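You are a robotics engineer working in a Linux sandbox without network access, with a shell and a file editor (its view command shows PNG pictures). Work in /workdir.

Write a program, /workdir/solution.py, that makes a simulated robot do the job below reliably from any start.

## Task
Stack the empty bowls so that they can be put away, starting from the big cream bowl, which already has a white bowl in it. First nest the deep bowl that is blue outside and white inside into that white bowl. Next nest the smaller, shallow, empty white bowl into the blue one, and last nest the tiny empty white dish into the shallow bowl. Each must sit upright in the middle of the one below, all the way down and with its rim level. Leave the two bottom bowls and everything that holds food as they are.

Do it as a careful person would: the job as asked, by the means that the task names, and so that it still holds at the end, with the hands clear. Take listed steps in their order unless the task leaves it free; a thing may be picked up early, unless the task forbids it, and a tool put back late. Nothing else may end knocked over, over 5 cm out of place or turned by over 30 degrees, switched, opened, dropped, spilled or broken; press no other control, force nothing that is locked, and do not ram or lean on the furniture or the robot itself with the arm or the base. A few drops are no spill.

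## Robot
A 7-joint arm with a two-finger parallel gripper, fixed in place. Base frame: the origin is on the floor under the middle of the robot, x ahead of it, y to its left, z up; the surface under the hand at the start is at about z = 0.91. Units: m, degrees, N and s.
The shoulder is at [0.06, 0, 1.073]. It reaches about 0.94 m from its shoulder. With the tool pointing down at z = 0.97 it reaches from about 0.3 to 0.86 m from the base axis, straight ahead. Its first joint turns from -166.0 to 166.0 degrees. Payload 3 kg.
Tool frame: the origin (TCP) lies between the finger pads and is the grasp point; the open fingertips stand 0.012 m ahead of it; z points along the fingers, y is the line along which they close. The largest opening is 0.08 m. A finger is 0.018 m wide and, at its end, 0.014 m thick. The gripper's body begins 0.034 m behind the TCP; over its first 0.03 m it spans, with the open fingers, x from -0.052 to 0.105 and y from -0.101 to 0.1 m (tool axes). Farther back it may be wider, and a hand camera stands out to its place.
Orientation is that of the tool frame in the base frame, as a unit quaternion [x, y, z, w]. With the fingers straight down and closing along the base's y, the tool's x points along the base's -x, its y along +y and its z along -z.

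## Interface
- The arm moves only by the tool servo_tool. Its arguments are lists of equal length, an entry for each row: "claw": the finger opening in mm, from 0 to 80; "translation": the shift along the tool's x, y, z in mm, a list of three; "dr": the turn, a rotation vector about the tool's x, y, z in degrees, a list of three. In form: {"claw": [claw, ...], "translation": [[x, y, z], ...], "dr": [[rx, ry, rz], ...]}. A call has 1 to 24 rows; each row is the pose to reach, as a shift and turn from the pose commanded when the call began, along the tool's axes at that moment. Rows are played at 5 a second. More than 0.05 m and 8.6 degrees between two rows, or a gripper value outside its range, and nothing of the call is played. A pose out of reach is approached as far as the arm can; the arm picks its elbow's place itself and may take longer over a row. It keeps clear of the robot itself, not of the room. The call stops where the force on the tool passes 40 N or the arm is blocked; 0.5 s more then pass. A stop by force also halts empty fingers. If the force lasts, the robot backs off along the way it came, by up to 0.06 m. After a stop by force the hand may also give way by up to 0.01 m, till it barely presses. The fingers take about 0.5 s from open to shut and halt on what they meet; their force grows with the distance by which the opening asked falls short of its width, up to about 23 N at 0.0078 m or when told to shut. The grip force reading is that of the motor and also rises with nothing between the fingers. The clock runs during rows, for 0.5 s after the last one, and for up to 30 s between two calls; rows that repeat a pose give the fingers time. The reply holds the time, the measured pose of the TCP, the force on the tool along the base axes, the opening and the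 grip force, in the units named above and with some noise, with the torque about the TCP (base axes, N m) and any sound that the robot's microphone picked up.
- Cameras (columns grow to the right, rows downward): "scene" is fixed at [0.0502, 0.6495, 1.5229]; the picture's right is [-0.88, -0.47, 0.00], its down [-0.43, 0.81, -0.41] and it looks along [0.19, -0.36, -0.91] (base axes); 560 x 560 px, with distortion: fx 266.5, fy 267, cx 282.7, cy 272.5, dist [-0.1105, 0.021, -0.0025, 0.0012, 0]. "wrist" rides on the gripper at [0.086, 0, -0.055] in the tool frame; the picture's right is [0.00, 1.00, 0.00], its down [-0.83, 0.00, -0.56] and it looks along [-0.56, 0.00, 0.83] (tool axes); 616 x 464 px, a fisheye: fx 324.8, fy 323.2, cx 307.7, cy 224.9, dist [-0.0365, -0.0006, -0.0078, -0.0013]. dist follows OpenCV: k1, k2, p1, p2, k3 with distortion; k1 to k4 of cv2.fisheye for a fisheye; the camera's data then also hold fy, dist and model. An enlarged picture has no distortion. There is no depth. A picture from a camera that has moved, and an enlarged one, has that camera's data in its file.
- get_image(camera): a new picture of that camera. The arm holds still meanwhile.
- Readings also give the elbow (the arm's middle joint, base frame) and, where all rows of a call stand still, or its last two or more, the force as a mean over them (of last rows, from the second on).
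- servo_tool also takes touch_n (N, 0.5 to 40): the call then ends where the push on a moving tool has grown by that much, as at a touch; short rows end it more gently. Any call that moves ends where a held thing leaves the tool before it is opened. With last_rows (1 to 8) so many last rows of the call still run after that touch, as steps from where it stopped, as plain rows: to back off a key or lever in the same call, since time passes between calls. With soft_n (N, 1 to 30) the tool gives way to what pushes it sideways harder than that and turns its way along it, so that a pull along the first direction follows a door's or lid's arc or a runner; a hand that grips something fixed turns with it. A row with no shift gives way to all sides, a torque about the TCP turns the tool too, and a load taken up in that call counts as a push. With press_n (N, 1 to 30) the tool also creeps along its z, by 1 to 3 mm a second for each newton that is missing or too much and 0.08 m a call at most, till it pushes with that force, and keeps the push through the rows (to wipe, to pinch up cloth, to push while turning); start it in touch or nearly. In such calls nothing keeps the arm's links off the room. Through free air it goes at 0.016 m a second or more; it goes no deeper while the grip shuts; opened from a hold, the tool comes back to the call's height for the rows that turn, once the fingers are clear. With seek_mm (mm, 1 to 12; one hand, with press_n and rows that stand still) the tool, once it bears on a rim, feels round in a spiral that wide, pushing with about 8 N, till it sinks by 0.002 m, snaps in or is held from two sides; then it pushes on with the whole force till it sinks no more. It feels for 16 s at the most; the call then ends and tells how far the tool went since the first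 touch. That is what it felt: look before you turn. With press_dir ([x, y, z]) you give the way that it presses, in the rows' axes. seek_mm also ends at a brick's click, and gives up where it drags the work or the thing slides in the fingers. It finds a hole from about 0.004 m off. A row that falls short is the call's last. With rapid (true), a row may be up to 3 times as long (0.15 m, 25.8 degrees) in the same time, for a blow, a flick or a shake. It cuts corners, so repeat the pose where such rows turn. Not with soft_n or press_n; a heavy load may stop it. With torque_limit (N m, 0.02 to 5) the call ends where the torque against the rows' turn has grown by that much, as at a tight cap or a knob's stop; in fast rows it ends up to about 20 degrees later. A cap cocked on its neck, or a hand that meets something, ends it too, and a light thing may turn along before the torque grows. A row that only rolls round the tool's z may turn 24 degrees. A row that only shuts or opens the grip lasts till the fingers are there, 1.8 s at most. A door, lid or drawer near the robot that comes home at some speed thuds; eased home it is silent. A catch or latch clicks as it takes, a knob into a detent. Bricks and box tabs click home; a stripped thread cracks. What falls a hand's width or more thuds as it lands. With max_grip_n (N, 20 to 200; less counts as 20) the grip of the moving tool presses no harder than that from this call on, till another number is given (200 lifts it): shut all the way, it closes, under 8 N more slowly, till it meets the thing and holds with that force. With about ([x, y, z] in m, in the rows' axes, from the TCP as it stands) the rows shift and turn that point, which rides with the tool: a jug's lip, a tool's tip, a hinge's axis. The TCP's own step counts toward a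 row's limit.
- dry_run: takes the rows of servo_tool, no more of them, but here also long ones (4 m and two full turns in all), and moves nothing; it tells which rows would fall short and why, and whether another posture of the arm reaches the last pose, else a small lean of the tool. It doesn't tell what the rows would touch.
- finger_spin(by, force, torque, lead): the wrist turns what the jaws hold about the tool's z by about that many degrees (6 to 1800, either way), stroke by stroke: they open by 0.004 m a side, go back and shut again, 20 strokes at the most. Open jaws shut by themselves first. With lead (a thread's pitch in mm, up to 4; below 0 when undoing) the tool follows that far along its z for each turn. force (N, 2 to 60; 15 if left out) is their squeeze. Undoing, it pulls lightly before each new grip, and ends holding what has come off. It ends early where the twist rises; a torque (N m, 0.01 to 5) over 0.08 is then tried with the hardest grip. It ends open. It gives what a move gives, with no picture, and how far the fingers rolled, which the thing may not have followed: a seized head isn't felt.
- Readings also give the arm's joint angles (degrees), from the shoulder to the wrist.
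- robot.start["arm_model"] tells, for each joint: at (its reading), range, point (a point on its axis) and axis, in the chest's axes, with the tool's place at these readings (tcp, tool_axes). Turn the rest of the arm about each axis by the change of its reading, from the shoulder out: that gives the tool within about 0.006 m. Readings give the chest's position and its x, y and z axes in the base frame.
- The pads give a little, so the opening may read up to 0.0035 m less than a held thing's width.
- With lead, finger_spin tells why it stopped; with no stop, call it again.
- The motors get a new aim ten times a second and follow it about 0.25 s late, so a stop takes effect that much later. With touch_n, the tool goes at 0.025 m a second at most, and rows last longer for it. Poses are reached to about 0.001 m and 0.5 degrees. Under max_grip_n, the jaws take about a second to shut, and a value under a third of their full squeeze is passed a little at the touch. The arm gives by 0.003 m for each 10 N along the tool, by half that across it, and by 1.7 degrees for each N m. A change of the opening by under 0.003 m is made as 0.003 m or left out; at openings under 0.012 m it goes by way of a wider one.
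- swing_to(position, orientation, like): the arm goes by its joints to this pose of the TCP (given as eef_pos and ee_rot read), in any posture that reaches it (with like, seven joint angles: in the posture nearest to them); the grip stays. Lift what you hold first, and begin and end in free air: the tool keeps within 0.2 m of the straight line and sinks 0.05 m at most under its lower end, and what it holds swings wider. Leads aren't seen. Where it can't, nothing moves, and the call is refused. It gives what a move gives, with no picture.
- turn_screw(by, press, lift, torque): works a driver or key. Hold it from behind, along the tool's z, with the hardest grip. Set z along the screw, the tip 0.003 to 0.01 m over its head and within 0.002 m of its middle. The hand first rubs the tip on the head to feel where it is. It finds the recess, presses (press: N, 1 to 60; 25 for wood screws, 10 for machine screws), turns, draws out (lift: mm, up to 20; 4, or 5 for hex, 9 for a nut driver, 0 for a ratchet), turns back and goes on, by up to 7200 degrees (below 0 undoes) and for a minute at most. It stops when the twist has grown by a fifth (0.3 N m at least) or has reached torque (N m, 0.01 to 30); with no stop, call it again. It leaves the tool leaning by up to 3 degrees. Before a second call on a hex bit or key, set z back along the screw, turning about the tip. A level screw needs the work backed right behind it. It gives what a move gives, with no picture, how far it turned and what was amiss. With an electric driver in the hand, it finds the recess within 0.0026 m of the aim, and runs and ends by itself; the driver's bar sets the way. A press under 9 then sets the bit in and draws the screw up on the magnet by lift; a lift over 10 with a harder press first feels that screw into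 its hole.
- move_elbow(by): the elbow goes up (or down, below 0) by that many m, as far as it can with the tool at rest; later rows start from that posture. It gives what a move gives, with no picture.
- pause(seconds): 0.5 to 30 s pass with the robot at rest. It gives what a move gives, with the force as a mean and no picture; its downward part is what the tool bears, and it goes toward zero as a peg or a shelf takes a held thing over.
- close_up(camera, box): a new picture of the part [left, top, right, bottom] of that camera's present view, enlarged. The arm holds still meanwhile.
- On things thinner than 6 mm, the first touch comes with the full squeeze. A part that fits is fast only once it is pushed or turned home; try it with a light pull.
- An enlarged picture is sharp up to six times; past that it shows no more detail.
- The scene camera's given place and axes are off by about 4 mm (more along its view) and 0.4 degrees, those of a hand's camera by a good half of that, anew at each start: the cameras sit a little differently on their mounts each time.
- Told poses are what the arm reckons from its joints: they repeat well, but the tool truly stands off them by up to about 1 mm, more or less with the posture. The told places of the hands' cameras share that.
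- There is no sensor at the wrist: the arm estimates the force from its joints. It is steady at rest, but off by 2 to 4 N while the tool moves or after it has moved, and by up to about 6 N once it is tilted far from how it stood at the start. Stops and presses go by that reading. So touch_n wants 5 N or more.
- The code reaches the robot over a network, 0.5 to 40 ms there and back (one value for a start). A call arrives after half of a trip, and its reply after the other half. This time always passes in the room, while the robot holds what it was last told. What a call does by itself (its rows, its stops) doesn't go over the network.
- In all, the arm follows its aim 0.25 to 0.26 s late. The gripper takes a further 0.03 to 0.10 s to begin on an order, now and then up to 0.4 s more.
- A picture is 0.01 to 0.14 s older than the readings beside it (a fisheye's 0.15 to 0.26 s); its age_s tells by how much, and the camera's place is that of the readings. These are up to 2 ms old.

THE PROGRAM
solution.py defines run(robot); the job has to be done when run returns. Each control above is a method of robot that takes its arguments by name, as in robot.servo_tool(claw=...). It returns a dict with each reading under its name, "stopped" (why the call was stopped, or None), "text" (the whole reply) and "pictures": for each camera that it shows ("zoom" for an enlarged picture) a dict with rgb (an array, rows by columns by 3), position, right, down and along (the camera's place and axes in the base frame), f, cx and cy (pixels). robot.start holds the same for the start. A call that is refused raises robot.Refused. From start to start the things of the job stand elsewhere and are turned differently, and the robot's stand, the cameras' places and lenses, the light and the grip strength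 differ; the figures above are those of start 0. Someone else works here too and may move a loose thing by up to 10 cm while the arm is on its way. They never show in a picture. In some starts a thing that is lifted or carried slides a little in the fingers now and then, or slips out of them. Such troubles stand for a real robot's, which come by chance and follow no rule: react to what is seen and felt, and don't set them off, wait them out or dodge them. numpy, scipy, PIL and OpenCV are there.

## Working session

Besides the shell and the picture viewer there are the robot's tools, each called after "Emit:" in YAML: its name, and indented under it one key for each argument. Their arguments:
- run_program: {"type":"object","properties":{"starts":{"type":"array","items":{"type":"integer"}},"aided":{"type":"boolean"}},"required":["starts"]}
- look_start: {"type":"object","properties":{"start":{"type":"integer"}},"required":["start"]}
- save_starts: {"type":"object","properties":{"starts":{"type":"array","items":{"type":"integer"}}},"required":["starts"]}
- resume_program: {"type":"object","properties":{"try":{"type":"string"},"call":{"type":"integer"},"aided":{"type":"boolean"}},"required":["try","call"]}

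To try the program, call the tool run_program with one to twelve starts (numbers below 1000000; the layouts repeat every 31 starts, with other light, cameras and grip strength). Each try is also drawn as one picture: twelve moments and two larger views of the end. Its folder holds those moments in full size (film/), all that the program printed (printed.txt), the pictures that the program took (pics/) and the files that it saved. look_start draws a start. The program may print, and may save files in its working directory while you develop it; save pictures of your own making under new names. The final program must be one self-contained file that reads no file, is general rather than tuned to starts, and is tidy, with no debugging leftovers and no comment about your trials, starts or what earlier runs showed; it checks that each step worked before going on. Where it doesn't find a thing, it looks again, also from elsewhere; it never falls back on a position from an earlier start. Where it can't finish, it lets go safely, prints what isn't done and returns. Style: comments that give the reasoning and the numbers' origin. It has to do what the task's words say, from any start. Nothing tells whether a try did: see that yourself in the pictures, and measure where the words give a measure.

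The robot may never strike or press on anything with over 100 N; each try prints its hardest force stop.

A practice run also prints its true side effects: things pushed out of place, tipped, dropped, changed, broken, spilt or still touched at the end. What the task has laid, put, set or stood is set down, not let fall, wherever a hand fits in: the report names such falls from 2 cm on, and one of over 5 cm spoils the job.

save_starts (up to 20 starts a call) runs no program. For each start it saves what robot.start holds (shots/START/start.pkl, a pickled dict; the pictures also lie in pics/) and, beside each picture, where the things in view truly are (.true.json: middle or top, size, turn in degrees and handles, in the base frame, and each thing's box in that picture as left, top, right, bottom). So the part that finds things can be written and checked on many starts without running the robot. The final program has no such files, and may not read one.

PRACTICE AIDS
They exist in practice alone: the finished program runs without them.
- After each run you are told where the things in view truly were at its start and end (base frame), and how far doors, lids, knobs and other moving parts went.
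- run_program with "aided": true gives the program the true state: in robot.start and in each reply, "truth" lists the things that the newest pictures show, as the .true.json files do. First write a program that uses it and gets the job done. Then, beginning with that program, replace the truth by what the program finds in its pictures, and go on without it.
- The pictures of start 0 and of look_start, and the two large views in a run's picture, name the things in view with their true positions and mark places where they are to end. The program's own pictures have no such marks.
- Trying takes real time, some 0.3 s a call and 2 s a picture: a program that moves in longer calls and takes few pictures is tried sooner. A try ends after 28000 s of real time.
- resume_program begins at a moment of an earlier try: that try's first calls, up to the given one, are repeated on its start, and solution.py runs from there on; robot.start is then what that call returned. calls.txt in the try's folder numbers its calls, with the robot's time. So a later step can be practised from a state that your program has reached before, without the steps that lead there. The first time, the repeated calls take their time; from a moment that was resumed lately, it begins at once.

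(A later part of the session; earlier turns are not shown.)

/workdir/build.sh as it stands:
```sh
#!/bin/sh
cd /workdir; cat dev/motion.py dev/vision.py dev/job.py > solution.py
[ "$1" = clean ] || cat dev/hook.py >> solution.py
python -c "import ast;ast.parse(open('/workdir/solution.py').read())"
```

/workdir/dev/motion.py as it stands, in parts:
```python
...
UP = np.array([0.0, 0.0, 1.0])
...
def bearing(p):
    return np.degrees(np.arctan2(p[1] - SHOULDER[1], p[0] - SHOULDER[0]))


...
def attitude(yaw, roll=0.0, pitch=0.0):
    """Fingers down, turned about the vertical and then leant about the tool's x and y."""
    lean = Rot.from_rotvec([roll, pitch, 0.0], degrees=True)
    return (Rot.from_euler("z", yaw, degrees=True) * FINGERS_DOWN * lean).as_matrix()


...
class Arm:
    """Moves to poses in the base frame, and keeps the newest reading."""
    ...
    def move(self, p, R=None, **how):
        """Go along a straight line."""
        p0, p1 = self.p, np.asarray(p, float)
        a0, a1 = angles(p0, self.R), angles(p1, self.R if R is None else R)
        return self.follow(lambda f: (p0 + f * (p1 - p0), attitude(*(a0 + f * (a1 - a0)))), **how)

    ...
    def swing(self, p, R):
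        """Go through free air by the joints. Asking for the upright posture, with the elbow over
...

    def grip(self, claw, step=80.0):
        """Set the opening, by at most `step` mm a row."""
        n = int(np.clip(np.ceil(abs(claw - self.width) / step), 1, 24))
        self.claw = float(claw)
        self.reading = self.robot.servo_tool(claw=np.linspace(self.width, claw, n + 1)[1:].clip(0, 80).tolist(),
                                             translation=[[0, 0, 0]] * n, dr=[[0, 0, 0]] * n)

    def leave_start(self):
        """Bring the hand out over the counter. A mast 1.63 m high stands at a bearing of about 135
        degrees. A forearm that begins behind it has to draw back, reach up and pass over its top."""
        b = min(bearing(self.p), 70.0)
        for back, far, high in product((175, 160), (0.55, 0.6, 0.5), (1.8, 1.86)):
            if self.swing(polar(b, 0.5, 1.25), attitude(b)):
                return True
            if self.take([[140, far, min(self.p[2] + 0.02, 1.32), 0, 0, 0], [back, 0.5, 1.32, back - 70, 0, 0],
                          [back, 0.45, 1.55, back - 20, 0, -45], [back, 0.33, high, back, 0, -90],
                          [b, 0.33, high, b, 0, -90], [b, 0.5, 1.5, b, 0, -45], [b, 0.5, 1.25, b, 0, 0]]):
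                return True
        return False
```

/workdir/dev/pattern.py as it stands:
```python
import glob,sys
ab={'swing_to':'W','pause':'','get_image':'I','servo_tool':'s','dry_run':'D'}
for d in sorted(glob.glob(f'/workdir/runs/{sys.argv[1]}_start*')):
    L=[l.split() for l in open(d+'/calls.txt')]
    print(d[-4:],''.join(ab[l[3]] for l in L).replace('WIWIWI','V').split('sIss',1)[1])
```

Emit:
run_program:
  starts: [5024,5025,5026,5027,5028,5029,5030,5031,5032,5033]

```text
start 5024: the program ran to its end; ended at 261 s after 171 calls; force stops 0; side effects: none; picture: runs/038_start5024/film.png
truly, at the start (base frame, m): cereal bowl middle [0.399, 0.376, 0.944], turned 81.0 degrees; rice bowl top [0.49, 0.0, 0.926], turned -90.0 degrees; small white bowl middle [0.573, 0.382, 0.931], turned -90.0 degrees; rice bowl top [0.399, 0.376, 0.918], turned 81.0 degrees; sauce dish middle [0.705, 0.068, 0.923], turned -72.0 degrees; white bowl top [0.573, 0.382, 0.916], turned -90.0 degrees; peeled chestnut middle [0.396, 0.554, 0.963], turned 156.0 degrees; peeled chestnut middle [0.403, 0.577, 0.973], turned 91.0 degrees; peeled chestnut middle [0.416, 0.539, 0.952], turned 172.0 degrees; peeled chestnut middle [0.374, 0.564, 0.944], turned 96.0 degrees; peeled chestnut middle [0.433, 0.559, 0.966], turned -95.0 degrees; peeled chestnut middle [0.452, 0.547, 0.962], turned 163.0 degrees; peeled chestnut middle [0.399, 0.605, 0.973], turned 37.0 degrees; peeled chestnut middle [0.4, 0.581, 0.952], turned 96.0 degrees; peeled chestnut middle [0.429, 0.587, 0.973], turned 171.0 degrees; peeled chestnut middle [0.383, 0.602, 0.959], turned 155.0 degrees
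truly, at the end (base frame, m): cereal bowl middle [0.49, 0.0, 0.977], turned 15.0 degrees; rice bowl top [0.49, 0.0, 0.926], turned -90.0 degrees; small white bowl middle [0.49, 0.001, 0.971], turned -126.0 degrees; rice bowl top [0.49, 0.0, 0.951], turned 15.0 degrees; sauce dish middle [0.49, -0.001, 0.969], turned 180.0 degrees; white bowl top [0.49, 0.001, 0.957], turned -126.0 degrees; serving bowl middle [0.49, 0.0, 0.96], turned -90.0 degrees; cereal bowl middle [0.49, 0.0, 0.952], turned -90.0 degrees; lid middle [0.6, -0.188, 1.093], turned -90.0 degrees; soy sauce bottle middle [0.6, -0.188, 1.004], turned -90.0 degrees; goji berry dish middle [0.74, 0.175, 0.928], turned -90.0 degrees; dial middle [0.7, -0.22, 0.958], turned to 0.0 degrees (shut 0.0, open 355.0); kitchen timer middle [0.7, -0.22, 0.927], turned -80.0 degrees
truly, parts that move: dial turns from 0 (shut) to 355 (open) degrees: 0 at the start, 0 to 0 on the way, 0 at the end; kitchen scale tare button slides from 0 (shut) to 2 (open) mm: -0 at the start, -0 to -0 on the way, -0 at the end
Done: all three bowls are nested.

start 5025: the program ran to its end; ended at 287 s after 193 calls; force stops 0; side effects: none; picture: runs/038_start5025/film.png
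truly, at the start (base frame, m): cereal bowl middle [0.046, 0.47, 0.944], turned 15.0 degrees; rice bowl top [0.346, 0.347, 0.926], turned -45.0 degrees; small white bowl middle [0.135, 0.675, 0.931], turned -45.0 degrees; rice bowl top [0.046, 0.47, 0.918], turned 15.0 degrees; sauce dish middle [0.244, 0.543, 0.923], turned -101.0 degrees; white bowl top [0.135, 0.675, 0.916], turned -45.0 degrees; lid middle [-0.01, 0.81, 1.163], turned -42.0 degrees; lid middle [-0.076, 0.849, 1.153], turned 7.0 degrees; peeled chestnut middle [-0.067, 0.706, 0.962], turned -152.0 degrees; peeled chestnut middle [-0.087, 0.675, 0.952], turned -143.0 degrees; peeled chestnut middle [-0.111, 0.672, 0.963], turned -159.0 degrees; peeled chestnut middle [-0.09, 0.701, 0.966], turned -50.0 degrees; oil bottle middle [-0.01, 0.81, 1.039], turned -42.0 degrees; peeled chestnut middle [-0.123, 0.694, 0.973], turned 136.0 degrees; peeled chestnut middle [-0.075, 0.7, 0.944], turned 19.0 degrees; peeled chestnut middle [-0.112, 0.719, 0.973], turned -144.0 degrees
truly, at the end (base frame, m): cereal bowl middle [0.344, 0.346, 0.977], turned 3.0 degrees; rice bowl top [0.346, 0.347, 0.926], turned -45.0 degrees; small white bowl middle [0.344, 0.346, 0.971], turned -72.0 degrees; rice bowl top [0.344, 0.346, 0.951], turned 3.0 degrees; sauce dish middle [0.345, 0.346, 0.969], turned -1.0 degrees; white bowl top [0.344, 0.346, 0.957], turned -72.0 degrees; lid middle [0.557, 0.292, 1.093], turned -45.0 degrees; serving bowl middle [0.346, 0.347, 0.96], turned -45.0 degrees; cereal bowl middle [0.346, 0.347, 0.952], turned -45.0 degrees; soy sauce bottle middle [0.557, 0.292, 1.004], turned -45.0 degrees; dial middle [0.65, 0.34, 0.958], turned to 0.0 degrees (shut 0.0, open 355.0); goji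 berry dish middle [0.399, 0.647, 0.928], turned -45.0 degrees; kitchen timer middle [0.65, 0.34, 0.927], turned -35.0 degrees
truly, parts that move: dial turns from 0 (shut) to 355 (open) degrees: 0 at the start, 0 to 0 on the way, 0 at the end; kitchen scale tare button slides from 0 (shut) to 2 (open) mm: -0 at the start, -0 to -0 on the way, -0 at the end; cutlery drawer slides from 0 (shut) to 420 (open) mm: 0 at the start, 0 to 0 on the way, 0 at the end
Done: all three bowls are nested.

start 5026: the program ran to its end; ended at 260 s after 171 calls; force stops 0; side effects: none; picture: runs/038_start5026/film.png
truly, at the start (base frame, m): cereal bowl middle [0.042, 0.54, 0.944], turned -64.0 degrees; rice bowl top [0.346, 0.417, 0.926], turned -45.0 degrees; small white bowl middle [0.135, 0.746, 0.931], turned -45.0 degrees; rice bowl top [0.042, 0.54, 0.918], turned -64.0 degrees; sauce dish middle [0.218, 0.598, 0.923], turned -16.0 degrees; white bowl top [0.135, 0.746, 0.916], turned -45.0 degrees; serving bowl middle [0.346, 0.417, 0.96], turned -45.0 degrees; cereal bowl middle [0.346, 0.417, 0.952], turned -45.0 degrees; lid middle [0.557, 0.362, 1.093], turned -45.0 degrees; soy sauce bottle middle [0.557, 0.362, 1.004], turned -45.0 degrees
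truly, at the end (base frame, m): cereal bowl middle [0.348, 0.416, 0.977], turned -102.0 degrees; rice bowl top [0.346, 0.417, 0.926], turned -45.0 degrees; small white bowl middle [0.348, 0.416, 0.971], turned -84.0 degrees; rice bowl top [0.348, 0.416, 0.951], turned -102.0 degrees; sauce dish middle [0.349, 0.416, 0.969], turned 85.0 degrees; white bowl top [0.348, 0.416, 0.957], turned -84.0 degrees; lid middle [0.557, 0.362, 1.093], turned -45.0 degrees; serving bowl middle [0.346, 0.417, 0.96], turned -45.0 degrees; cereal bowl middle [0.346, 0.417, 0.952], turned -45.0 degrees; soy sauce bottle middle [0.557, 0.362, 1.004], turned -45.0 degrees; dial middle [0.651, 0.41, 0.958], turned to 0.0 degrees (shut 0.0, open 355.0); goji berry dish middle [0.4, 0.718, 0.928], turned -45.0 degrees; kitchen timer middle [0.651, 0.41, 0.927], turned -35.0 degrees
truly, parts that move: dial turns from 0 (shut) to 355 (open) degrees: 0 at the start, 0 to 0 on the way, 0 at the end; kitchen scale tare button slides from 0 (shut) to 2 (open) mm: -0 at the start, -0 to -0 on the way, -0 at the end; front right burner knob turns from 0 (shut) to 270 (open) degrees: 180 at the start, 180 to 180 on the way, 180 at the end
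Done: all three bowls are nested.

start 5027: the program ran to its end; ended at 275 s after 193 calls; force stops 1, the hardest at 40 N; side effects: none; picture: runs/038_start5027/film.png
truly, at the start (base frame, m): cereal bowl middle [0.081, 0.463, 0.944], turned -107.0 degrees; rice bowl top [0.346, 0.346, 0.926], turned -45.0 degrees; small white bowl middle [0.135, 0.675, 0.931], turned -45.0 degrees; rice bowl top [0.081, 0.463, 0.918], turned -107.0 degrees; sauce dish middle [0.229, 0.591, 0.923], turned 153.0 degrees; white bowl top [0.135, 0.675, 0.916], turned -45.0 degrees; lid middle [0.557, 0.291, 1.093], turned -45.0 degrees; soy sauce bottle middle [0.557, 0.291, 1.004], turned -45.0 degrees; serving bowl middle [0.346, 0.346, 0.96], turned -45.0 degrees; cereal bowl middle [0.346, 0.346, 0.952], turned -45.0 degrees; dial middle [0.651, 0.339, 0.958], turned to 0.0 degrees (shut 0.0, open 355.0); kitchen timer middle [0.651, 0.339, 0.927], turned -35.0 degrees
truly, at the end (base frame, m): cereal bowl middle [0.344, 0.345, 0.977], turned -128.0 degrees; rice bowl top [0.346, 0.346, 0.926], turned -45.0 degrees; small white bowl middle [0.344, 0.345, 0.971], turned -73.0 degrees; rice bowl top [0.344, 0.345, 0.951], turned -128.0 degrees; sauce dish middle [0.344, 0.344, 0.969], turned 150.0 degrees; white bowl top [0.344, 0.345, 0.957], turned -73.0 degrees; lid middle [0.557, 0.291, 1.093], turned -45.0 degrees; serving bowl middle [0.346, 0.346, 0.96], turned -45.0 degrees; cereal bowl middle [0.346, 0.346, 0.952], turned -45.0 degrees; soy sauce bottle middle [0.557, 0.291, 1.004], turned -45.0 degrees; dial middle [0.651, 0.339, 0.958], turned to 0.0 degrees (shut 0.0, open 355.0); goji berry dish middle [0.4, 0.647, 0.928],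 turned -45.0 degrees; kitchen timer middle [0.651, 0.339, 0.927], turned -35.0 degrees
truly, parts that move: dial turns from 0 (shut) to 355 (open) degrees: 0 at the start, 0 to 0 on the way, 0 at the end; kitchen scale tare button slides from 0 (shut) to 2 (open) mm: -0 at the start, -0 to -0 on the way, -0 at the end; cutlery drawer slides from 0 (shut) to 420 (open) mm: 0 at the start, 0 to 0 on the way, 0 at the end
Done: all three bowls are nested.

start 5028: the program ran to its end; ended at 256 s after 171 calls; force stops 1, the hardest at 40 N; side effects: none; picture: runs/038_start5028/film.png
truly, at the start (base frame, m): cereal bowl middle [0.0, 0.619, 0.944], turned -138.0 degrees; rice bowl top [0.346, 0.417, 0.926], turned -45.0 degrees; small white bowl middle [0.135, 0.746, 0.931], turned -45.0 degrees; rice bowl top [0.0, 0.619, 0.918], turned -138.0 degrees; sauce dish middle [0.206, 0.631, 0.923], turned -8.0 degrees; white bowl top [0.135, 0.746, 0.916], turned -45.0 degrees; serving bowl middle [0.346, 0.417, 0.96], turned -45.0 degrees; cereal bowl middle [0.346, 0.417, 0.952], turned -45.0 degrees
truly, at the end (base frame, m): cereal bowl middle [0.345, 0.417, 0.977], turned 155.0 degrees; rice bowl top [0.346, 0.417, 0.926], turned -45.0 degrees; small white bowl middle [0.345, 0.417, 0.971], turned -84.0 degrees; rice bowl top [0.345, 0.417, 0.951], turned 155.0 degrees; sauce dish middle [0.344, 0.417, 0.969], turned 95.0 degrees; white bowl top [0.345, 0.417, 0.957], turned -84.0 degrees; lid middle [0.557, 0.362, 1.093], turned -45.0 degrees; serving bowl middle [0.346, 0.417, 0.96], turned -45.0 degrees; cereal bowl middle [0.346, 0.417, 0.952], turned -45.0 degrees; soy sauce bottle middle [0.557, 0.362, 1.004],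 turned -45.0 degrees; dial middle [0.65, 0.41, 0.958], turned to 0.0 degrees (shut 0.0, open 355.0); goji berry dish middle [0.399, 0.718, 0.928], turned -45.0 degrees; kitchen timer middle [0.65, 0.41, 0.927], turned -35.0 degrees
truly, parts that move: dial turns from 0 (shut) to 355 (open) degrees: 0 at the start, 0 to 0 on the way, 0 at the end; kitchen scale tare button slides from 0 (shut) to 2 (open) mm: -0 at the start, -0 to -0 on the way, -0 at the end
Done: all three bowls are nested.

start 5029: the program ran to its end; ended at 292 s after 182 calls; force stops 0; side effects: none; picture: runs/038_start5029/film.png
truly, at the start (base frame, m): cereal bowl middle [0.015, 0.525, 0.944], turned -143.0 degrees; rice bowl top [0.311, 0.382, 0.926], turned -45.0 degrees; small white bowl middle [0.1, 0.711, 0.931], turned -45.0 degrees; rice bowl top [0.015, 0.525, 0.918], turned -143.0 degrees; sauce dish middle [0.444, 0.588, 0.923], turned 125.0 degrees; white bowl top [0.1, 0.711, 0.916], turned -45.0 degrees; spring onion piece middle [-0.378, 0.523, 0.954], turned 22.0 degrees; spring onion piece middle [-0.393, 0.523, 0.955], turned 28.0 degrees; ginger slice middle [-0.411, 0.508, 0.952], turned -45.0 degrees; front right burner knob middle [-0.283, 0.442, 0.866], turned to 180.0 degrees (shut 0.0, open 270.0); spring onion piece middle [-0.412, 0.529, 0.956], turned -164.0 degrees; garlic clove middle [-0.433, 0.495, 0.954], turned -114.0 degrees; clay pot middle [-0.424, 0.566, 0.993], turned -45.0 degrees; spring onion piece middle [-0.402, 0.57, 0.953], turned 148.0 degrees; rear right burner knob middle [-0.366, 0.359, 0.866], turned to 0.0 degrees (shut 0.0, open 270.0); spring onion piece middle [-0.465, 0.507, 0.959], turned 140.0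 degrees
truly, at the end (base frame, m): cereal bowl middle [0.312, 0.381, 0.977], turned -171.0 degrees; rice bowl top [0.311, 0.382, 0.926], turned -45.0 degrees; small white bowl middle [0.312, 0.382, 0.971], turned -85.0 degrees; rice bowl top [0.312, 0.381, 0.951], turned -171.0 degrees; sauce dish middle [0.313, 0.381, 0.969], turned 46.0 degrees; white bowl top [0.312, 0.382, 0.957], turned -85.0 degrees; serving bowl middle [0.311, 0.382, 0.96], turned -45.0 degrees; cereal bowl middle [0.311, 0.382, 0.952], turned -45.0 degrees; lid middle [0.522, 0.327, 1.093], turned -45.0 degrees; soy sauce bottle middle [0.522, 0.327, 1.004], turned -45.0 degrees; goji berry dish middle [0.364, 0.682, 0.928], turned -45.0 degrees; dial middle [0.615, 0.375, 0.958], turned to 0.0 degrees (shut 0.0, open 355.0); kitchen timer middle [0.615, 0.375, 0.927], turned -35.0 degrees
truly, parts that move: front right burner knob turns from 0 (shut) to 270 (open) degrees: 180 at the start, 180 to 180 on the way, 180 at the end; rear right burner knob turns from 0 (shut) to 270 (open) degrees: 0 at the start, 0 to 0 on the way, 0 at the end; dial turns from 0 (shut) to 355 (open) degrees: 0 at the start, 0 to 0 on the way, 0 at the end; kitchen scale tare button slides from 0 (shut) to 2 (open) mm: -0 at the start, -0 to -0 on the way, -0 at the end
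Done: all three bowls are nested.

start 5030: the program ran to its end; ended at 253 s after 171 calls; force stops 0; side effects: none; picture: runs/038_start5030/film.png
truly, at the start (base frame, m): cereal bowl middle [0.374, 0.467, 0.944], turned -177.0 degrees; rice bowl top [0.49, 0.05, 0.926], turned -90.0 degrees; small white bowl middle [0.573, 0.432, 0.931], turned -90.0 degrees; rice bowl top [0.374, 0.467, 0.918], turned -177.0 degrees; sauce dish middle [0.62, 0.296, 0.923], turned -68.0 degrees; white bowl top [0.573, 0.432, 0.916], turned -90.0 degrees; serving bowl middle [0.49, 0.05, 0.96], turned -90.0 degrees; cereal bowl middle [0.49, 0.05, 0.952], turned -90.0 degrees; lid middle [0.566, 0.63, 1.163], turned -87.0 degrees
truly, at the end (base frame, m): cereal bowl middle [0.49, 0.047, 0.977], turned 113.0 degrees; rice bowl top [0.49, 0.05, 0.926], turned -90.0 degrees; small white bowl middle [0.49, 0.047, 0.971], turned -125.0 degrees; rice bowl top [0.49, 0.047, 0.951], turned 113.0 degrees; sauce dish middle [0.489, 0.049, 0.969], turned -95.0 degrees; white bowl top [0.49, 0.047, 0.957], turned -125.0 degrees; serving bowl middle [0.49, 0.05, 0.96], turned -90.0 degrees; cereal bowl middle [0.49, 0.05, 0.952], turned -90.0 degrees; lid middle [0.6, -0.138, 1.093], turned -90.0 degrees; soy sauce bottle middle [0.6, -0.138, 1.004], turned -90.0 degrees; goji berry dish middle [0.74, 0.225, 0.928], turned -90.0 degrees; dial middle [0.7, -0.17, 0.958], turned to 0.0 degrees (shut 0.0, open 355.0); kitchen timer middle [0.7, -0.17, 0.927], turned -80.0 degrees
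truly, parts that move: dial turns from 0 (shut) to 355 (open) degrees: 0 at the start, 0 to 0 on the way, 0 at the end; kitchen scale tare button slides from 0 (shut) to 2 (open) mm: -0 at the start, -0 to -0 on the way, -0 at the end; cutlery drawer slides from 0 (shut) to 420 (open) mm: 0 at the start, 0 to 0 on the way, 0 at the end
Done: all three bowls are nested.

start 5031: the program ran to its end; ended at 260 s after 173 calls; force stops 0; side effects: none; picture: runs/038_start5031/film.png
truly, at the start (base frame, m): cereal bowl middle [0.061, 0.498, 0.944], turned 52.0 degrees; rice bowl top [0.311, 0.382, 0.926], turned -45.0 degrees; small white bowl middle [0.099, 0.711, 0.931], turned -45.0 degrees; rice bowl top [0.061, 0.498, 0.918], turned 52.0 degrees; sauce dish middle [0.242, 0.602, 0.923], turned 22.0 degrees; white bowl top [0.099, 0.711, 0.916], turned -45.0 degrees; peeled chestnut middle [-0.147, 0.707, 0.963], turned -159.0 degrees; peeled chestnut middle [-0.122, 0.711, 0.952], turned -143.0 degrees; lid middle [-0.046, 0.846, 1.163], turned -42.0 degrees; peeled chestnut middle [-0.103, 0.741, 0.962], turned -152.0 degrees; peeled chestnut middle [-0.125, 0.736, 0.966], turned -50.0 degrees; peeled chestnut middle [-0.159, 0.729, 0.973], turned 136.0 degrees; peeled chestnut middle [-0.141, 0.706, 0.94], turned -28.0 degrees; peeled chestnut middle [-0.17, 0.698, 0.944], turned 141.0 degrees; peeled chestnut middle [-0.11, 0.736, 0.944], turned 19.0 degrees; peeled chestnut middle [-0.147, 0.754, 0.973], turned -144.0 degrees
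truly, at the end (base frame, m): cereal bowl middle [0.31, 0.382, 0.977], turned 7.0 degrees; rice bowl top [0.311, 0.382, 0.926], turned -45.0 degrees; small white bowl middle [0.309, 0.382, 0.972], turned -85.0 degrees; rice bowl top [0.31, 0.382, 0.951], turned 7.0 degrees; sauce dish middle [0.311, 0.382, 0.969], turned -78.0 degrees; white bowl top [0.309, 0.382, 0.957], turned -85.0 degrees; serving bowl middle [0.311, 0.382, 0.96], turned -45.0 degrees; cereal bowl middle [0.311, 0.382, 0.952], turned -45.0 degrees; lid middle [0.522, 0.327, 1.093], turned -45.0 degrees; soy sauce bottle middle [0.522, 0.327, 1.004], turned -45.0 degrees; goji berry dish middle [0.364, 0.683, 0.928], turned -45.0 degrees; dial middle [0.615, 0.375, 0.958], turned to 0.0 degrees (shut 0.0, open 355.0); kitchen timer middle [0.615, 0.375, 0.927], turned -35.0 degrees
truly, parts that move: dial turns from 0 (shut) to 355 (open) degrees: 0 at the start, 0 to 0 on the way, 0 at the end; kitchen scale tare button slides from 0 (shut) to 2 (open) mm: -0 at the start, -0 to -0 on the way, -0 at the end; cutlery drawer slides from 0 (shut) to 420 (open) mm: 0 at the start, 0 to 0 on the way, 0 at the end
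Done: all three bowls are nested.

start 5032: the program ran to its end; ended at 287 s after 193 calls; force stops 0; side effects: none; picture: runs/038_start5032/film.png
truly, at the start (base frame, m): cereal bowl middle [0.021, 0.485, 0.944], turned -56.0 degrees; rice bowl top [0.346, 0.346, 0.926], turned -45.0 degrees; small white bowl middle [0.135, 0.675, 0.931], turned -45.0 degrees; rice bowl top [0.021, 0.485, 0.918], turned -56.0 degrees; sauce dish middle [0.255, 0.584, 0.923], turned 95.0 degrees; white bowl top [0.135, 0.675, 0.916], turned -45.0 degrees; serving bowl middle [0.346, 0.346, 0.96], turned -45.0 degrees; cereal bowl middle [0.346, 0.346, 0.952], turned -45.0 degrees; lid middle [-0.01, 0.81, 1.163], turned -42.0 degrees; peeled chestnut middle [-0.067, 0.706, 0.962], turned -152.0 degrees; peeled chestnut middle [-0.087, 0.676, 0.952], turned -143.0 degrees; peeled chestnut middle [-0.111, 0.672, 0.963], turned -159.0 degrees; peeled chestnut middle [-0.089, 0.701, 0.966], turned -50.0 degrees; teaspoon middle [0.112, 0.768, 0.95], turned 7.0 degrees; green cup middle [0.065, 0.761, 0.935], turned -143.0 degrees; peeled chestnut middle [-0.075, 0.7, 0.944], turned 19.0 degrees
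truly, at the end (base frame, m): cereal bowl middle [0.346, 0.346, 0.977], turned -54.0 degrees; rice bowl top [0.347, 0.346, 0.926], turned -45.0 degrees; small white bowl middle [0.346, 0.346, 0.971], turned -80.0 degrees; rice bowl top [0.346, 0.346, 0.951], turned -54.0 degrees; sauce dish middle [0.346, 0.346, 0.969], turned 92.0 degrees; white bowl top [0.346, 0.347, 0.957], turned -80.0 degrees; lid middle [0.557, 0.291, 1.093], turned -45.0 degrees; serving bowl middle [0.346, 0.346, 0.96], turned -45.0 degrees; cereal bowl middle [0.347, 0.346, 0.952], turned -45.0 degrees; soy sauce bottle middle [0.557, 0.291, 1.004], turned -45.0 degrees; dial middle [0.651, 0.339, 0.958], turned to 0.0 degrees (shut 0.0, open 355.0); goji berry dish middle [0.4, 0.647, 0.928], turned -45.0 degrees; kitchen timer middle [0.651, 0.339, 0.927], turned -35.0 degrees
truly, parts that move: dial turns from 0 (shut) to 355 (open) degrees: 0 at the start, 0 to 0 on the way, 0 at the end; kitchen scale tare button slides from 0 (shut) to 2 (open) mm: -0 at the start, -0 to -0 on the way, -0 at the end
Done: all three bowls are nested.

start 5033: the program ran to its end; ended at 293 s after 195 calls; force stops 0; side effects: none; picture: runs/038_start5033/film.png
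truly, at the start (base frame, m): cereal bowl middle [0.023, 0.561, 0.944], turned -15.0 degrees; rice bowl top [0.346, 0.417, 0.926], turned -45.0 degrees; small white bowl middle [0.135, 0.746, 0.931], turned -45.0 degrees; rice bowl top [0.023, 0.561, 0.918], turned -15.0 degrees; sauce dish middle [0.285, 0.647, 0.923], turned -79.0 degrees; white bowl top [0.135, 0.746, 0.916], turned -45.0 degrees; serving bowl middle [0.346, 0.417, 0.96], turned -45.0 degrees; lid middle [0.557, 0.362, 1.093], turned -45.0 degrees; cereal bowl middle [0.346, 0.417, 0.952], turned -45.0 degrees; soy sauce bottle middle [0.557, 0.362, 1.004], turned -45.0 degrees
truly, at the end (base frame, m): cereal bowl middle [0.342, 0.417, 0.977], turned -44.0 degrees; rice bowl top [0.345, 0.417, 0.926], turned -46.0 degrees; small white bowl middle [0.342, 0.417, 0.972], turned -73.0 degrees; rice bowl top [0.342, 0.417, 0.951], turned -44.0 degrees; sauce dish middle [0.342, 0.417, 0.97], turned -174.0 degrees; white bowl top [0.342, 0.417, 0.957], turned -73.0 degrees; serving bowl middle [0.346, 0.417, 0.96], turned -45.0 degrees; cereal bowl middle [0.345, 0.417, 0.952], turned -46.0 degrees; lid middle [0.557, 0.362, 1.093], turned -45.0 degrees; soy sauce bottle middle [0.557, 0.362, 1.004], turned -45.0 degrees; goji berry dish middle [0.4, 0.718, 0.928], turned -45.0 degrees; dial middle [0.651, 0.41, 0.958], turned to 0.0 degrees (shut 0.0, open 355.0); kitchen timer middle [0.651, 0.41, 0.927], turned -35.0 degrees
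truly, parts that move: dial turns from 0 (shut) to 355 (open) degrees: 0 at the start, 0 to 0 on the way, 0 at the end; kitchen scale tare button slides from 0 (shut) to 2 (open) mm: -0 at the start, -0 to -0 on the way, -0 at the end; front right burner knob turns from 0 (shut) to 270 (open) degrees: 180 at the start, 180 to 180 on the way, 180 at the end
Done: all three bowls are nested.
```

```bash
cd /workdir; python dev/pattern.py 038; python - <<'E'
import glob
def show(d):
    L=[l.split() for l in open(d+'/calls.txt')]
    t=[0]+[float(l[1]) for l in L]; out=[]
    for i,l in enumerate(L):
        if i<39 or l[3]=='pause': continue
        k={'swing_to':'W','get_image':'I','servo_tool':'s','dry_run':'D'}[l[3]]
        out.append(f'{k}{t[i+1]-t[i]:.1f}' if k=='s' else k+(f'[{l[0]}]' if k=='D' else ''))
    print(d,' '.join(out).replace('W I W I W I','V'),'\n')
for d in ('runs/038_start5026','runs/038_start5027','runs/038_start5028','runs/037_start5023'): show(d)
E
```

```text
5024 VDWsIssIsssssDsIsssssssVVDWsIssIsssssDsIssssssssVVDWsIsssIsssssDsIssssssssV
5025 VDWsIssIsssssDsIsssssssVVDWsIssIssssVDWsIssIsssssDsIssssssssVVDWsIsssIsssssDsIssssssssV
5026 VDWsIssIsssssDsIsssssssVVDWsIssIsssssDsIssssssssVVDWsIsssIsssssDsIssssssssV
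5027 VDWsIssIsssssDsIsssssssVVDWsIssIssssVDWsIssIsssssDsIssssssssVVDWsIsssIsssssDsIssssssssV
5028 VDWsIssIsssssDsIsssssssVVDWsIssIsssssDsIssssssssVVDWsIsssIsssssDsIssssssssV
5029 VDWsIssIsssssDsIsssssssVVDWsIssIsssssDsIssssssssVVDDWsIsssIsssssDsIssssssssV
5030 VDWsIssIsssssDsIsssssssVVDWsIssIsssssDsIssssssssVVDWsIsssIsssssDsIssssssssV
5031 VDWsIssIsssssDsIsssssssVVDWsIssIsssssDsIssssssssVVDDDWsIsssIsssssDsIssssssssV
5032 VDWsIssIssssVDWsIssIsssssDsIsssssssVVDWsIssIsssssDsIssssssssVVDWsIsssIsssssDsIssssssssV
5033 VDWsIssIssssVDWsIssIsssssDsIsssssssVVDWsIssIsssssDsIssssssssVVDDDWsIsssIsssssDsIssssssssV
runs/038_start5026 V D[49] W s2.1 I s1.2 s5.2 I s1.1 s3.5 s1.6 s1.8 s2.3 D[63] s3.9 I s2.2 s3.0 s0.7 s2.3 s1.3 s1.9 s1.1 V V D[92] W s2.7 I s1.2 s4.9 I s1.1 s3.7 s5.5 s1.7 s2.4 D[106] s4.9 I s2.2 s3.0 s1.1 s3.2 s2.3 s1.4 s1.9 s0.9 V V D[136] W s2.3 I s1.1 s3.1 s2.9 I s1.2 s3.1 s5.5 s1.7 s2.3 D[151] s5.1 I s2.0 s2.9 s1.1 s3.0 s2.4 s1.3 s1.9 s1.1 V 

runs/038_start5027 V D[49] W s2.1 I s1.1 s4.9 I s1.1 s3.7 s1.0 s1.7 s2.3 D[63] s4.1 I s2.2 s3.0 s0.9 s2.3 s1.2 s1.9 s1.1 V V D[92] W s2.3 I s1.2 s5.1 I s2.1 s1.3 s2.1 s0.9 V D[114] W s2.3 I s1.1 s5.0 I s1.1 s3.7 s5.5 s1.7 s2.3 D[128] s4.9 I s1.9 s3.0 s1.1 s2.7 s2.3 s1.3 s1.9 s0.9 V V D[158] W s2.3 I s1.1 s3.1 s2.9 I s1.2 s3.1 s5.5 s1.7 s2.3 D[173] s3.7 I s2.0 s3.0 s1.1 s0.7 s2.3 s1.3 s1.9 s1.1 V 

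runs/038_start5028 V D[49] W s2.1 I s1.1 s5.0 I s1.2 s3.7 s1.1 s1.7 s2.3 D[63] s4.5 I s2.1 s3.0 s1.0 s2.3 s1.3 s1.9 s1.2 V V D[92] W s2.7 I s1.2 s4.9 I s1.2 s3.5 s5.5 s1.8 s2.3 D[106] s5.0 I s2.2 s3.1 s1.2 s2.7 s2.3 s1.3 s2.0 s0.9 V V D[136] W s2.4 I s1.2 s3.1 s2.9 I s1.1 s3.2 s5.5 s1.7 s2.3 D[151] s4.9 I s2.1 s3.0 s1.2 s1.0 s2.3 s1.3 s1.9 s1.1 V 

runs/037_start5023 V D[49] W s2.1 I s1.2 s4.9 I s2.7 s1.1 s2.0 s1.3 V D[71] W s2.2 I s1.1 s5.0 I s1.1 s3.7 s1.0 s1.7 s2.0 s1.1 s1.9 s1.2 V D[97] W s2.1 I s1.1 s4.9 I s1.1 s3.7 s0.9 s1.8 s2.3 D[111] s5.5 I s2.2 s3.2 s0.7 s2.3 s1.3 s2.0 s1.1 V V D[140] W s2.5 I s1.1 s4.9 I s1.1 s3.7 s5.5 s1.8 s2.3 D[154] s4.9 I s1.9 s2.8 s1.2 s3.4 s2.3 s1.3 s1.9 s1.0 V V D[184] W s2.3 I s1.2 s3.1 s2.9 I s1.1 s3.1 s5.5 s1.7 s2.4 D[199] s4.9 I s1.9 s3.0 s1.1 s2.7 s2.4 s1.3 s1.9 s1.1 V 
```

```bash
cd /workdir; cat dev/motion.py > solution.py; cat >> solution.py <<'E'
def run(robot):
    arm=Arm(robot)
    def truth():
        T={t['name']:t for t in robot.get_image(camera='wrist').get('truth',[]) if 'centre' in t}
        return np.array(T['sauce dish']['centre']),T['sauce dish']['tilt']
    c0,_=truth(); c=c0; R=attitude(bearing(c0)+90)
    arm.claw=22.0
    arm.swing(c0*[1,1,0]+[0,0,1.15],R); arm.move(c0*[1,1,0]+[0,0,1.02],R)
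    res={'A':[],'B':[]}
    rng=np.random.default_rng(0)
    for k in range(60):
        v='AB'[k%2]
        R=attitude(bearing(c0)+rng.uniform(30,90))
        arm.move([c[0],c[1],1.0],R)
        arm.move([c[0],c[1],0.983],R,step=0.005)
        arm.grip(80)
        arm.move([c0[0],c0[1],0.992],R,step=0.005)
        arm.move([c0[0],c0[1],0.978],R,step=0.005,touch_n=5)
        arm.move(arm.p+0.0015*UP,R)
        w=arm.width
        first=w if v=='A' else w+10
        n=int(np.ceil((first-22)/2)); arm.claw=22.0
        arm.reading=robot.servo_tool(claw=np.linspace(first,22,n+1)[1:].tolist(),translation=[[0,0,0]]*n,dr=[[0,0,0]]*n)
        st=(arm.reading['stopped'] or '')[:17]
        arm.move(arm.p+0.03*UP,step=0.012)
        c,tilt=truth()
        res[v].append((round(w,1),st,round(1000*np.hypot(*(c-c0)[:2]),1),tilt))
    for v in res: print(v,'stops',[(r[0],r[1]) for r in res[v] if r[1]],'offsets',[r[2] for r in res[v]],'max tilt',max(r[3] for r in res[v]))
    arm.move(arm.p+0.15*UP)
E
```

```text
(no output)
```

Emit:
resume_program:
  try: "038_start5028"
  call: 169
  aided: true

```text
start 5028: the program ran to its end; ended at 1827 s after 544 calls; force stops 3, the hardest at 40 N; side effects: none; picture: runs/039_start5028/film.png
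truly, at the start (base frame, m): cereal bowl middle [0.0, 0.619, 0.944], turned -138.0 degrees; rice bowl top [0.346, 0.417, 0.926], turned -45.0 degrees; small white bowl middle [0.135, 0.746, 0.931], turned -45.0 degrees; rice bowl top [0.0, 0.619, 0.918], turned -138.0 degrees; sauce dish middle [0.206, 0.631, 0.923], turned -8.0 degrees; white bowl top [0.135, 0.746, 0.916], turned -45.0 degrees; serving bowl middle [0.346, 0.417, 0.96], turned -45.0 degrees; cereal bowl middle [0.346, 0.417, 0.952], turned -45.0 degrees
truly, at the end (base frame, m): cereal bowl middle [0.344, 0.417, 0.977], turned 155.0 degrees; rice bowl top [0.347, 0.418, 0.926], turned -45.0 degrees; small white bowl middle [0.344, 0.417, 0.971], turned -85.0 degrees; rice bowl top [0.344, 0.417, 0.951], turned 155.0 degrees; sauce dish middle [0.343, 0.417, 0.969], turned 80.0 degrees; white bowl top [0.344, 0.417, 0.957], turned -85.0 degrees; serving bowl middle [0.346, 0.417, 0.96], turned -45.0 degrees; cereal bowl middle [0.347, 0.418, 0.952], turned -45.0 degrees; lid middle [0.557, 0.362, 1.093], turned -45.0 degrees; soy sauce bottle middle [0.557, 0.362, 1.004], turned -45.0 degrees; dial middle [0.65, 0.41, 0.958], turned to 0.0 degrees (shut 0.0, open 355.0); kitchen timer middle [0.65, 0.41, 0.927], turned -35.0 degrees; goji berry dish middle [0.399, 0.718, 0.928], turned -45.0 degrees
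truly, parts that move: dial turns from 0 (shut) to 355 (open) degrees: 0 at the start, 0 to 0 on the way, 0 at the end; kitchen scale tare button slides from 0 (shut) to 2 (open) mm: -0 at the start, -0 to -0 on the way, -0 at the end; cutlery drawer slides from 0 (shut) to 420 (open) mm: 0 at the start, 0 to 0 on the way, 0 at the end
A stops [(40.2, 'stopped in row 1:'), (39.4, 'stopped in row 1:')] offsets [np.float64(0.0), np.float64(1.0), np.float64(0.0), np.float64(9.4), np.float64(2.0), np.float64(0.0), np.float64(1.0), np.float64(1.0), np.float64(0.0), np.float64(0.0), np.float64(1.0), np.float64(0.0), np.float64(1.0), np.float64(0.0), np.float64(1.4), np.float64(1.0), np.float64(0.0), np.float64(1.0), np.float64(1.0), np.float64(0.0), np.float64(2.2), np.float64(0.0), np.float64(1.0), np.float64(2.2), np.float64(0.0), np.float64(1.4), np.float64(1.4), np.float64(1.4), np.float64(0.0), np.float64(0.0)] max tilt 1
B stops [] offsets [np.float64(1.0), np.float64(0.0), np.float64(1.4), np.float64(9.2), np.float64(1.4), np.float64(0.0), np.float64(0.0), np.float64(0.0), np.float64(0.0), np.float64(1.0), np.float64(0.0), np.float64(1.0), np.float64(0.0), np.float64(1.4), np.float64(0.0), np.float64(1.0), np.float64(6.0), np.float64(1.0), np.float64(0.0), np.float64(0.0), np.float64(0.0), np.float64(1.0), np.float64(1.4), np.float64(0.0), np.float64(0.0), np.float64(1.4), np.float64(0.0), np.float64(0.0), np.float64(1.0), np.float64(1.0)] max tilt 1
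```

```bash
cd /workdir && python - <<'E'
p='dev/motion.py'; s=open(p).read()
a=s[s.index('    def grip(self, claw'):s.index('    def leave_start')]
b='''    def grip(self, claw, step=80.0):
        """Set the opening, by at most `step` mm a row. Spread fingers build up their force over the
        first 8 mm that they are asked past a wall, so the steps begin beyond that and ease it off."""
        first = min(self.claw, self.width + 10)
        n = int(np.clip(np.ceil(abs(claw - first) / step), 1, 24))
        self.claw = float(claw)
        self.reading = self.robot.servo_tool(claw=np.linspace(first, claw, n + 1)[1:].tolist(),
                                             translation=[[0, 0, 0]] * n, dr=[[0, 0, 0]] * n)

'''
open(p,'w').write(s.replace(a,b))
E
cat dev/motion.py > solution.py; cat >> solution.py <<'E'
def run(robot):
    arm=Arm(robot)
    def truth():
        T={t['name']:t for t in robot.get_image(camera='wrist').get('truth',[]) if 'centre' in t}
        return np.array(T['sauce dish']['centre']),T['sauce dish']['tilt']
    def chk(k,tag):
        if 'limit' in (arm.reading['stopped'] or ''): print(k,tag,round(arm.width,1),arm.reading['stopped'][:17])
    c0,_=truth(); c=c0; R=attitude(bearing(c0)+90)
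    arm.claw=22.0
    arm.swing(c0*[1,1,0]+[0,0,1.15],R); arm.move(c0*[1,1,0]+[0,0,1.02],R)
    res=[]
    rng=np.random.default_rng(1)
    for k in range(70):
        R=attitude(bearing(c0)+rng.uniform(30,90))
        arm.move([c[0],c[1],1.0],R); chk(k,'over')
        arm.move([c[0],c[1],0.983],R,step=0.005); chk(k,'down')
        arm.grip(80); chk(k,'spread')
        arm.move([c0[0],c0[1],0.992],R,step=0.005); chk(k,'lift')
        arm.move([c0[0],c0[1],0.978],R,step=0.005,touch_n=5); chk(k,'touch')
        arm.move(arm.p+0.0015*UP,R); chk(k,'back')
        arm.grip(22,step=2.0); chk(k,'release')
        arm.move(arm.p+0.03*UP,step=0.012); chk(k,'up')
        c,tilt=truth()
        res.append(int(round(1000*np.hypot(*(c-c0)[:2]))))
    print(res)
    arm.move(arm.p+0.15*UP)
E
```

```text
(no output)
```

Emit:
resume_program:
  try: "038_start5028"
  call: 169
  aided: true

```text
start 5028: the program ran to its end; ended at 2595 s after 634 calls; force stops 0; side effects: none; picture: runs/040_start5028/film.png
truly, at the start (base frame, m): cereal bowl middle [0.0, 0.619, 0.944], turned -138.0 degrees; rice bowl top [0.346, 0.417, 0.926], turned -45.0 degrees; small white bowl middle [0.135, 0.746, 0.931], turned -45.0 degrees; rice bowl top [0.0, 0.619, 0.918], turned -138.0 degrees; sauce dish middle [0.206, 0.631, 0.923], turned -8.0 degrees; white bowl top [0.135, 0.746, 0.916], turned -45.0 degrees; serving bowl middle [0.346, 0.417, 0.96], turned -45.0 degrees; cereal bowl middle [0.346, 0.417, 0.952], turned -45.0 degrees
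truly, at the end (base frame, m): cereal bowl middle [0.345, 0.418, 0.977], turned 155.0 degrees; rice bowl top [0.347, 0.418, 0.926], turned -45.0 degrees; small white bowl middle [0.345, 0.418, 0.971], turned -85.0 degrees; rice bowl top [0.345, 0.418, 0.951], turned 155.0 degrees; sauce dish middle [0.344, 0.416, 0.969], turned 96.0 degrees; white bowl top [0.345, 0.418, 0.957], turned -85.0 degrees; serving bowl middle [0.346, 0.417, 0.96], turned -45.0 degrees; cereal bowl middle [0.347, 0.418, 0.952], turned -45.0 degrees; lid middle [0.557, 0.362, 1.093], turned -45.0 degrees; soy sauce bottle middle [0.557, 0.362, 1.004], turned -45.0 degrees; dial middle [0.65, 0.41, 0.958], turned to 0.0 degrees (shut 0.0, open 355.0); kitchen timer middle [0.65, 0.41, 0.927], turned -35.0 degrees; goji berry dish middle [0.399, 0.718, 0.928], turned -45.0 degrees
truly, parts that move: dial turns from 0 (shut) to 355 (open) degrees: 0 at the start, 0 to 0 on the way, 0 at the end
[1, 0, 1, 1, 1, 1, 0, 0, 1, 0, 1, 0, 1, 0, 1, 0, 0, 0, 1, 0, 0, 0, 1, 1, 0, 1, 0, 0, 0, 0, 1, 0, 0, 1, 0, 0, 2, 1, 0, 0, 1, 0, 0, 1, 0, 0, 0, 3, 0, 1, 1, 0, 0, 0, 1, 1, 1, 0, 1, 1, 0, 0, 0, 1, 1, 0, 0, 0, 1, 1]
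```

```bash
cd /workdir && ./build.sh clean && cp solution.py old/clean_v3.py && awk 'length>120' solution.py; diff old/clean_v2.py solution.py; grep -c -E "truth|pickle|open\(" solution.py
```

```text
134,135c134,137
<         """Set the opening, by at most `step` mm a row."""
<         n = int(np.clip(np.ceil(abs(claw - self.width) / step), 1, 24))
---
>         """Set the opening, by at most `step` mm a row. Spread fingers build up their force over the
>         first 8 mm that they are asked past a wall, so the steps begin beyond that and ease it off."""
>         first = min(self.claw, self.width + 10)
>         n = int(np.clip(np.ceil(abs(claw - first) / step), 1, 24))
137c139
<         self.reading = self.robot.servo_tool(claw=np.linspace(self.width, claw, n + 1)[1:].clip(0, 80).tolist(),
---
>         self.reading = self.robot.servo_tool(claw=np.linspace(first, claw, n + 1)[1:].tolist(),
0
```

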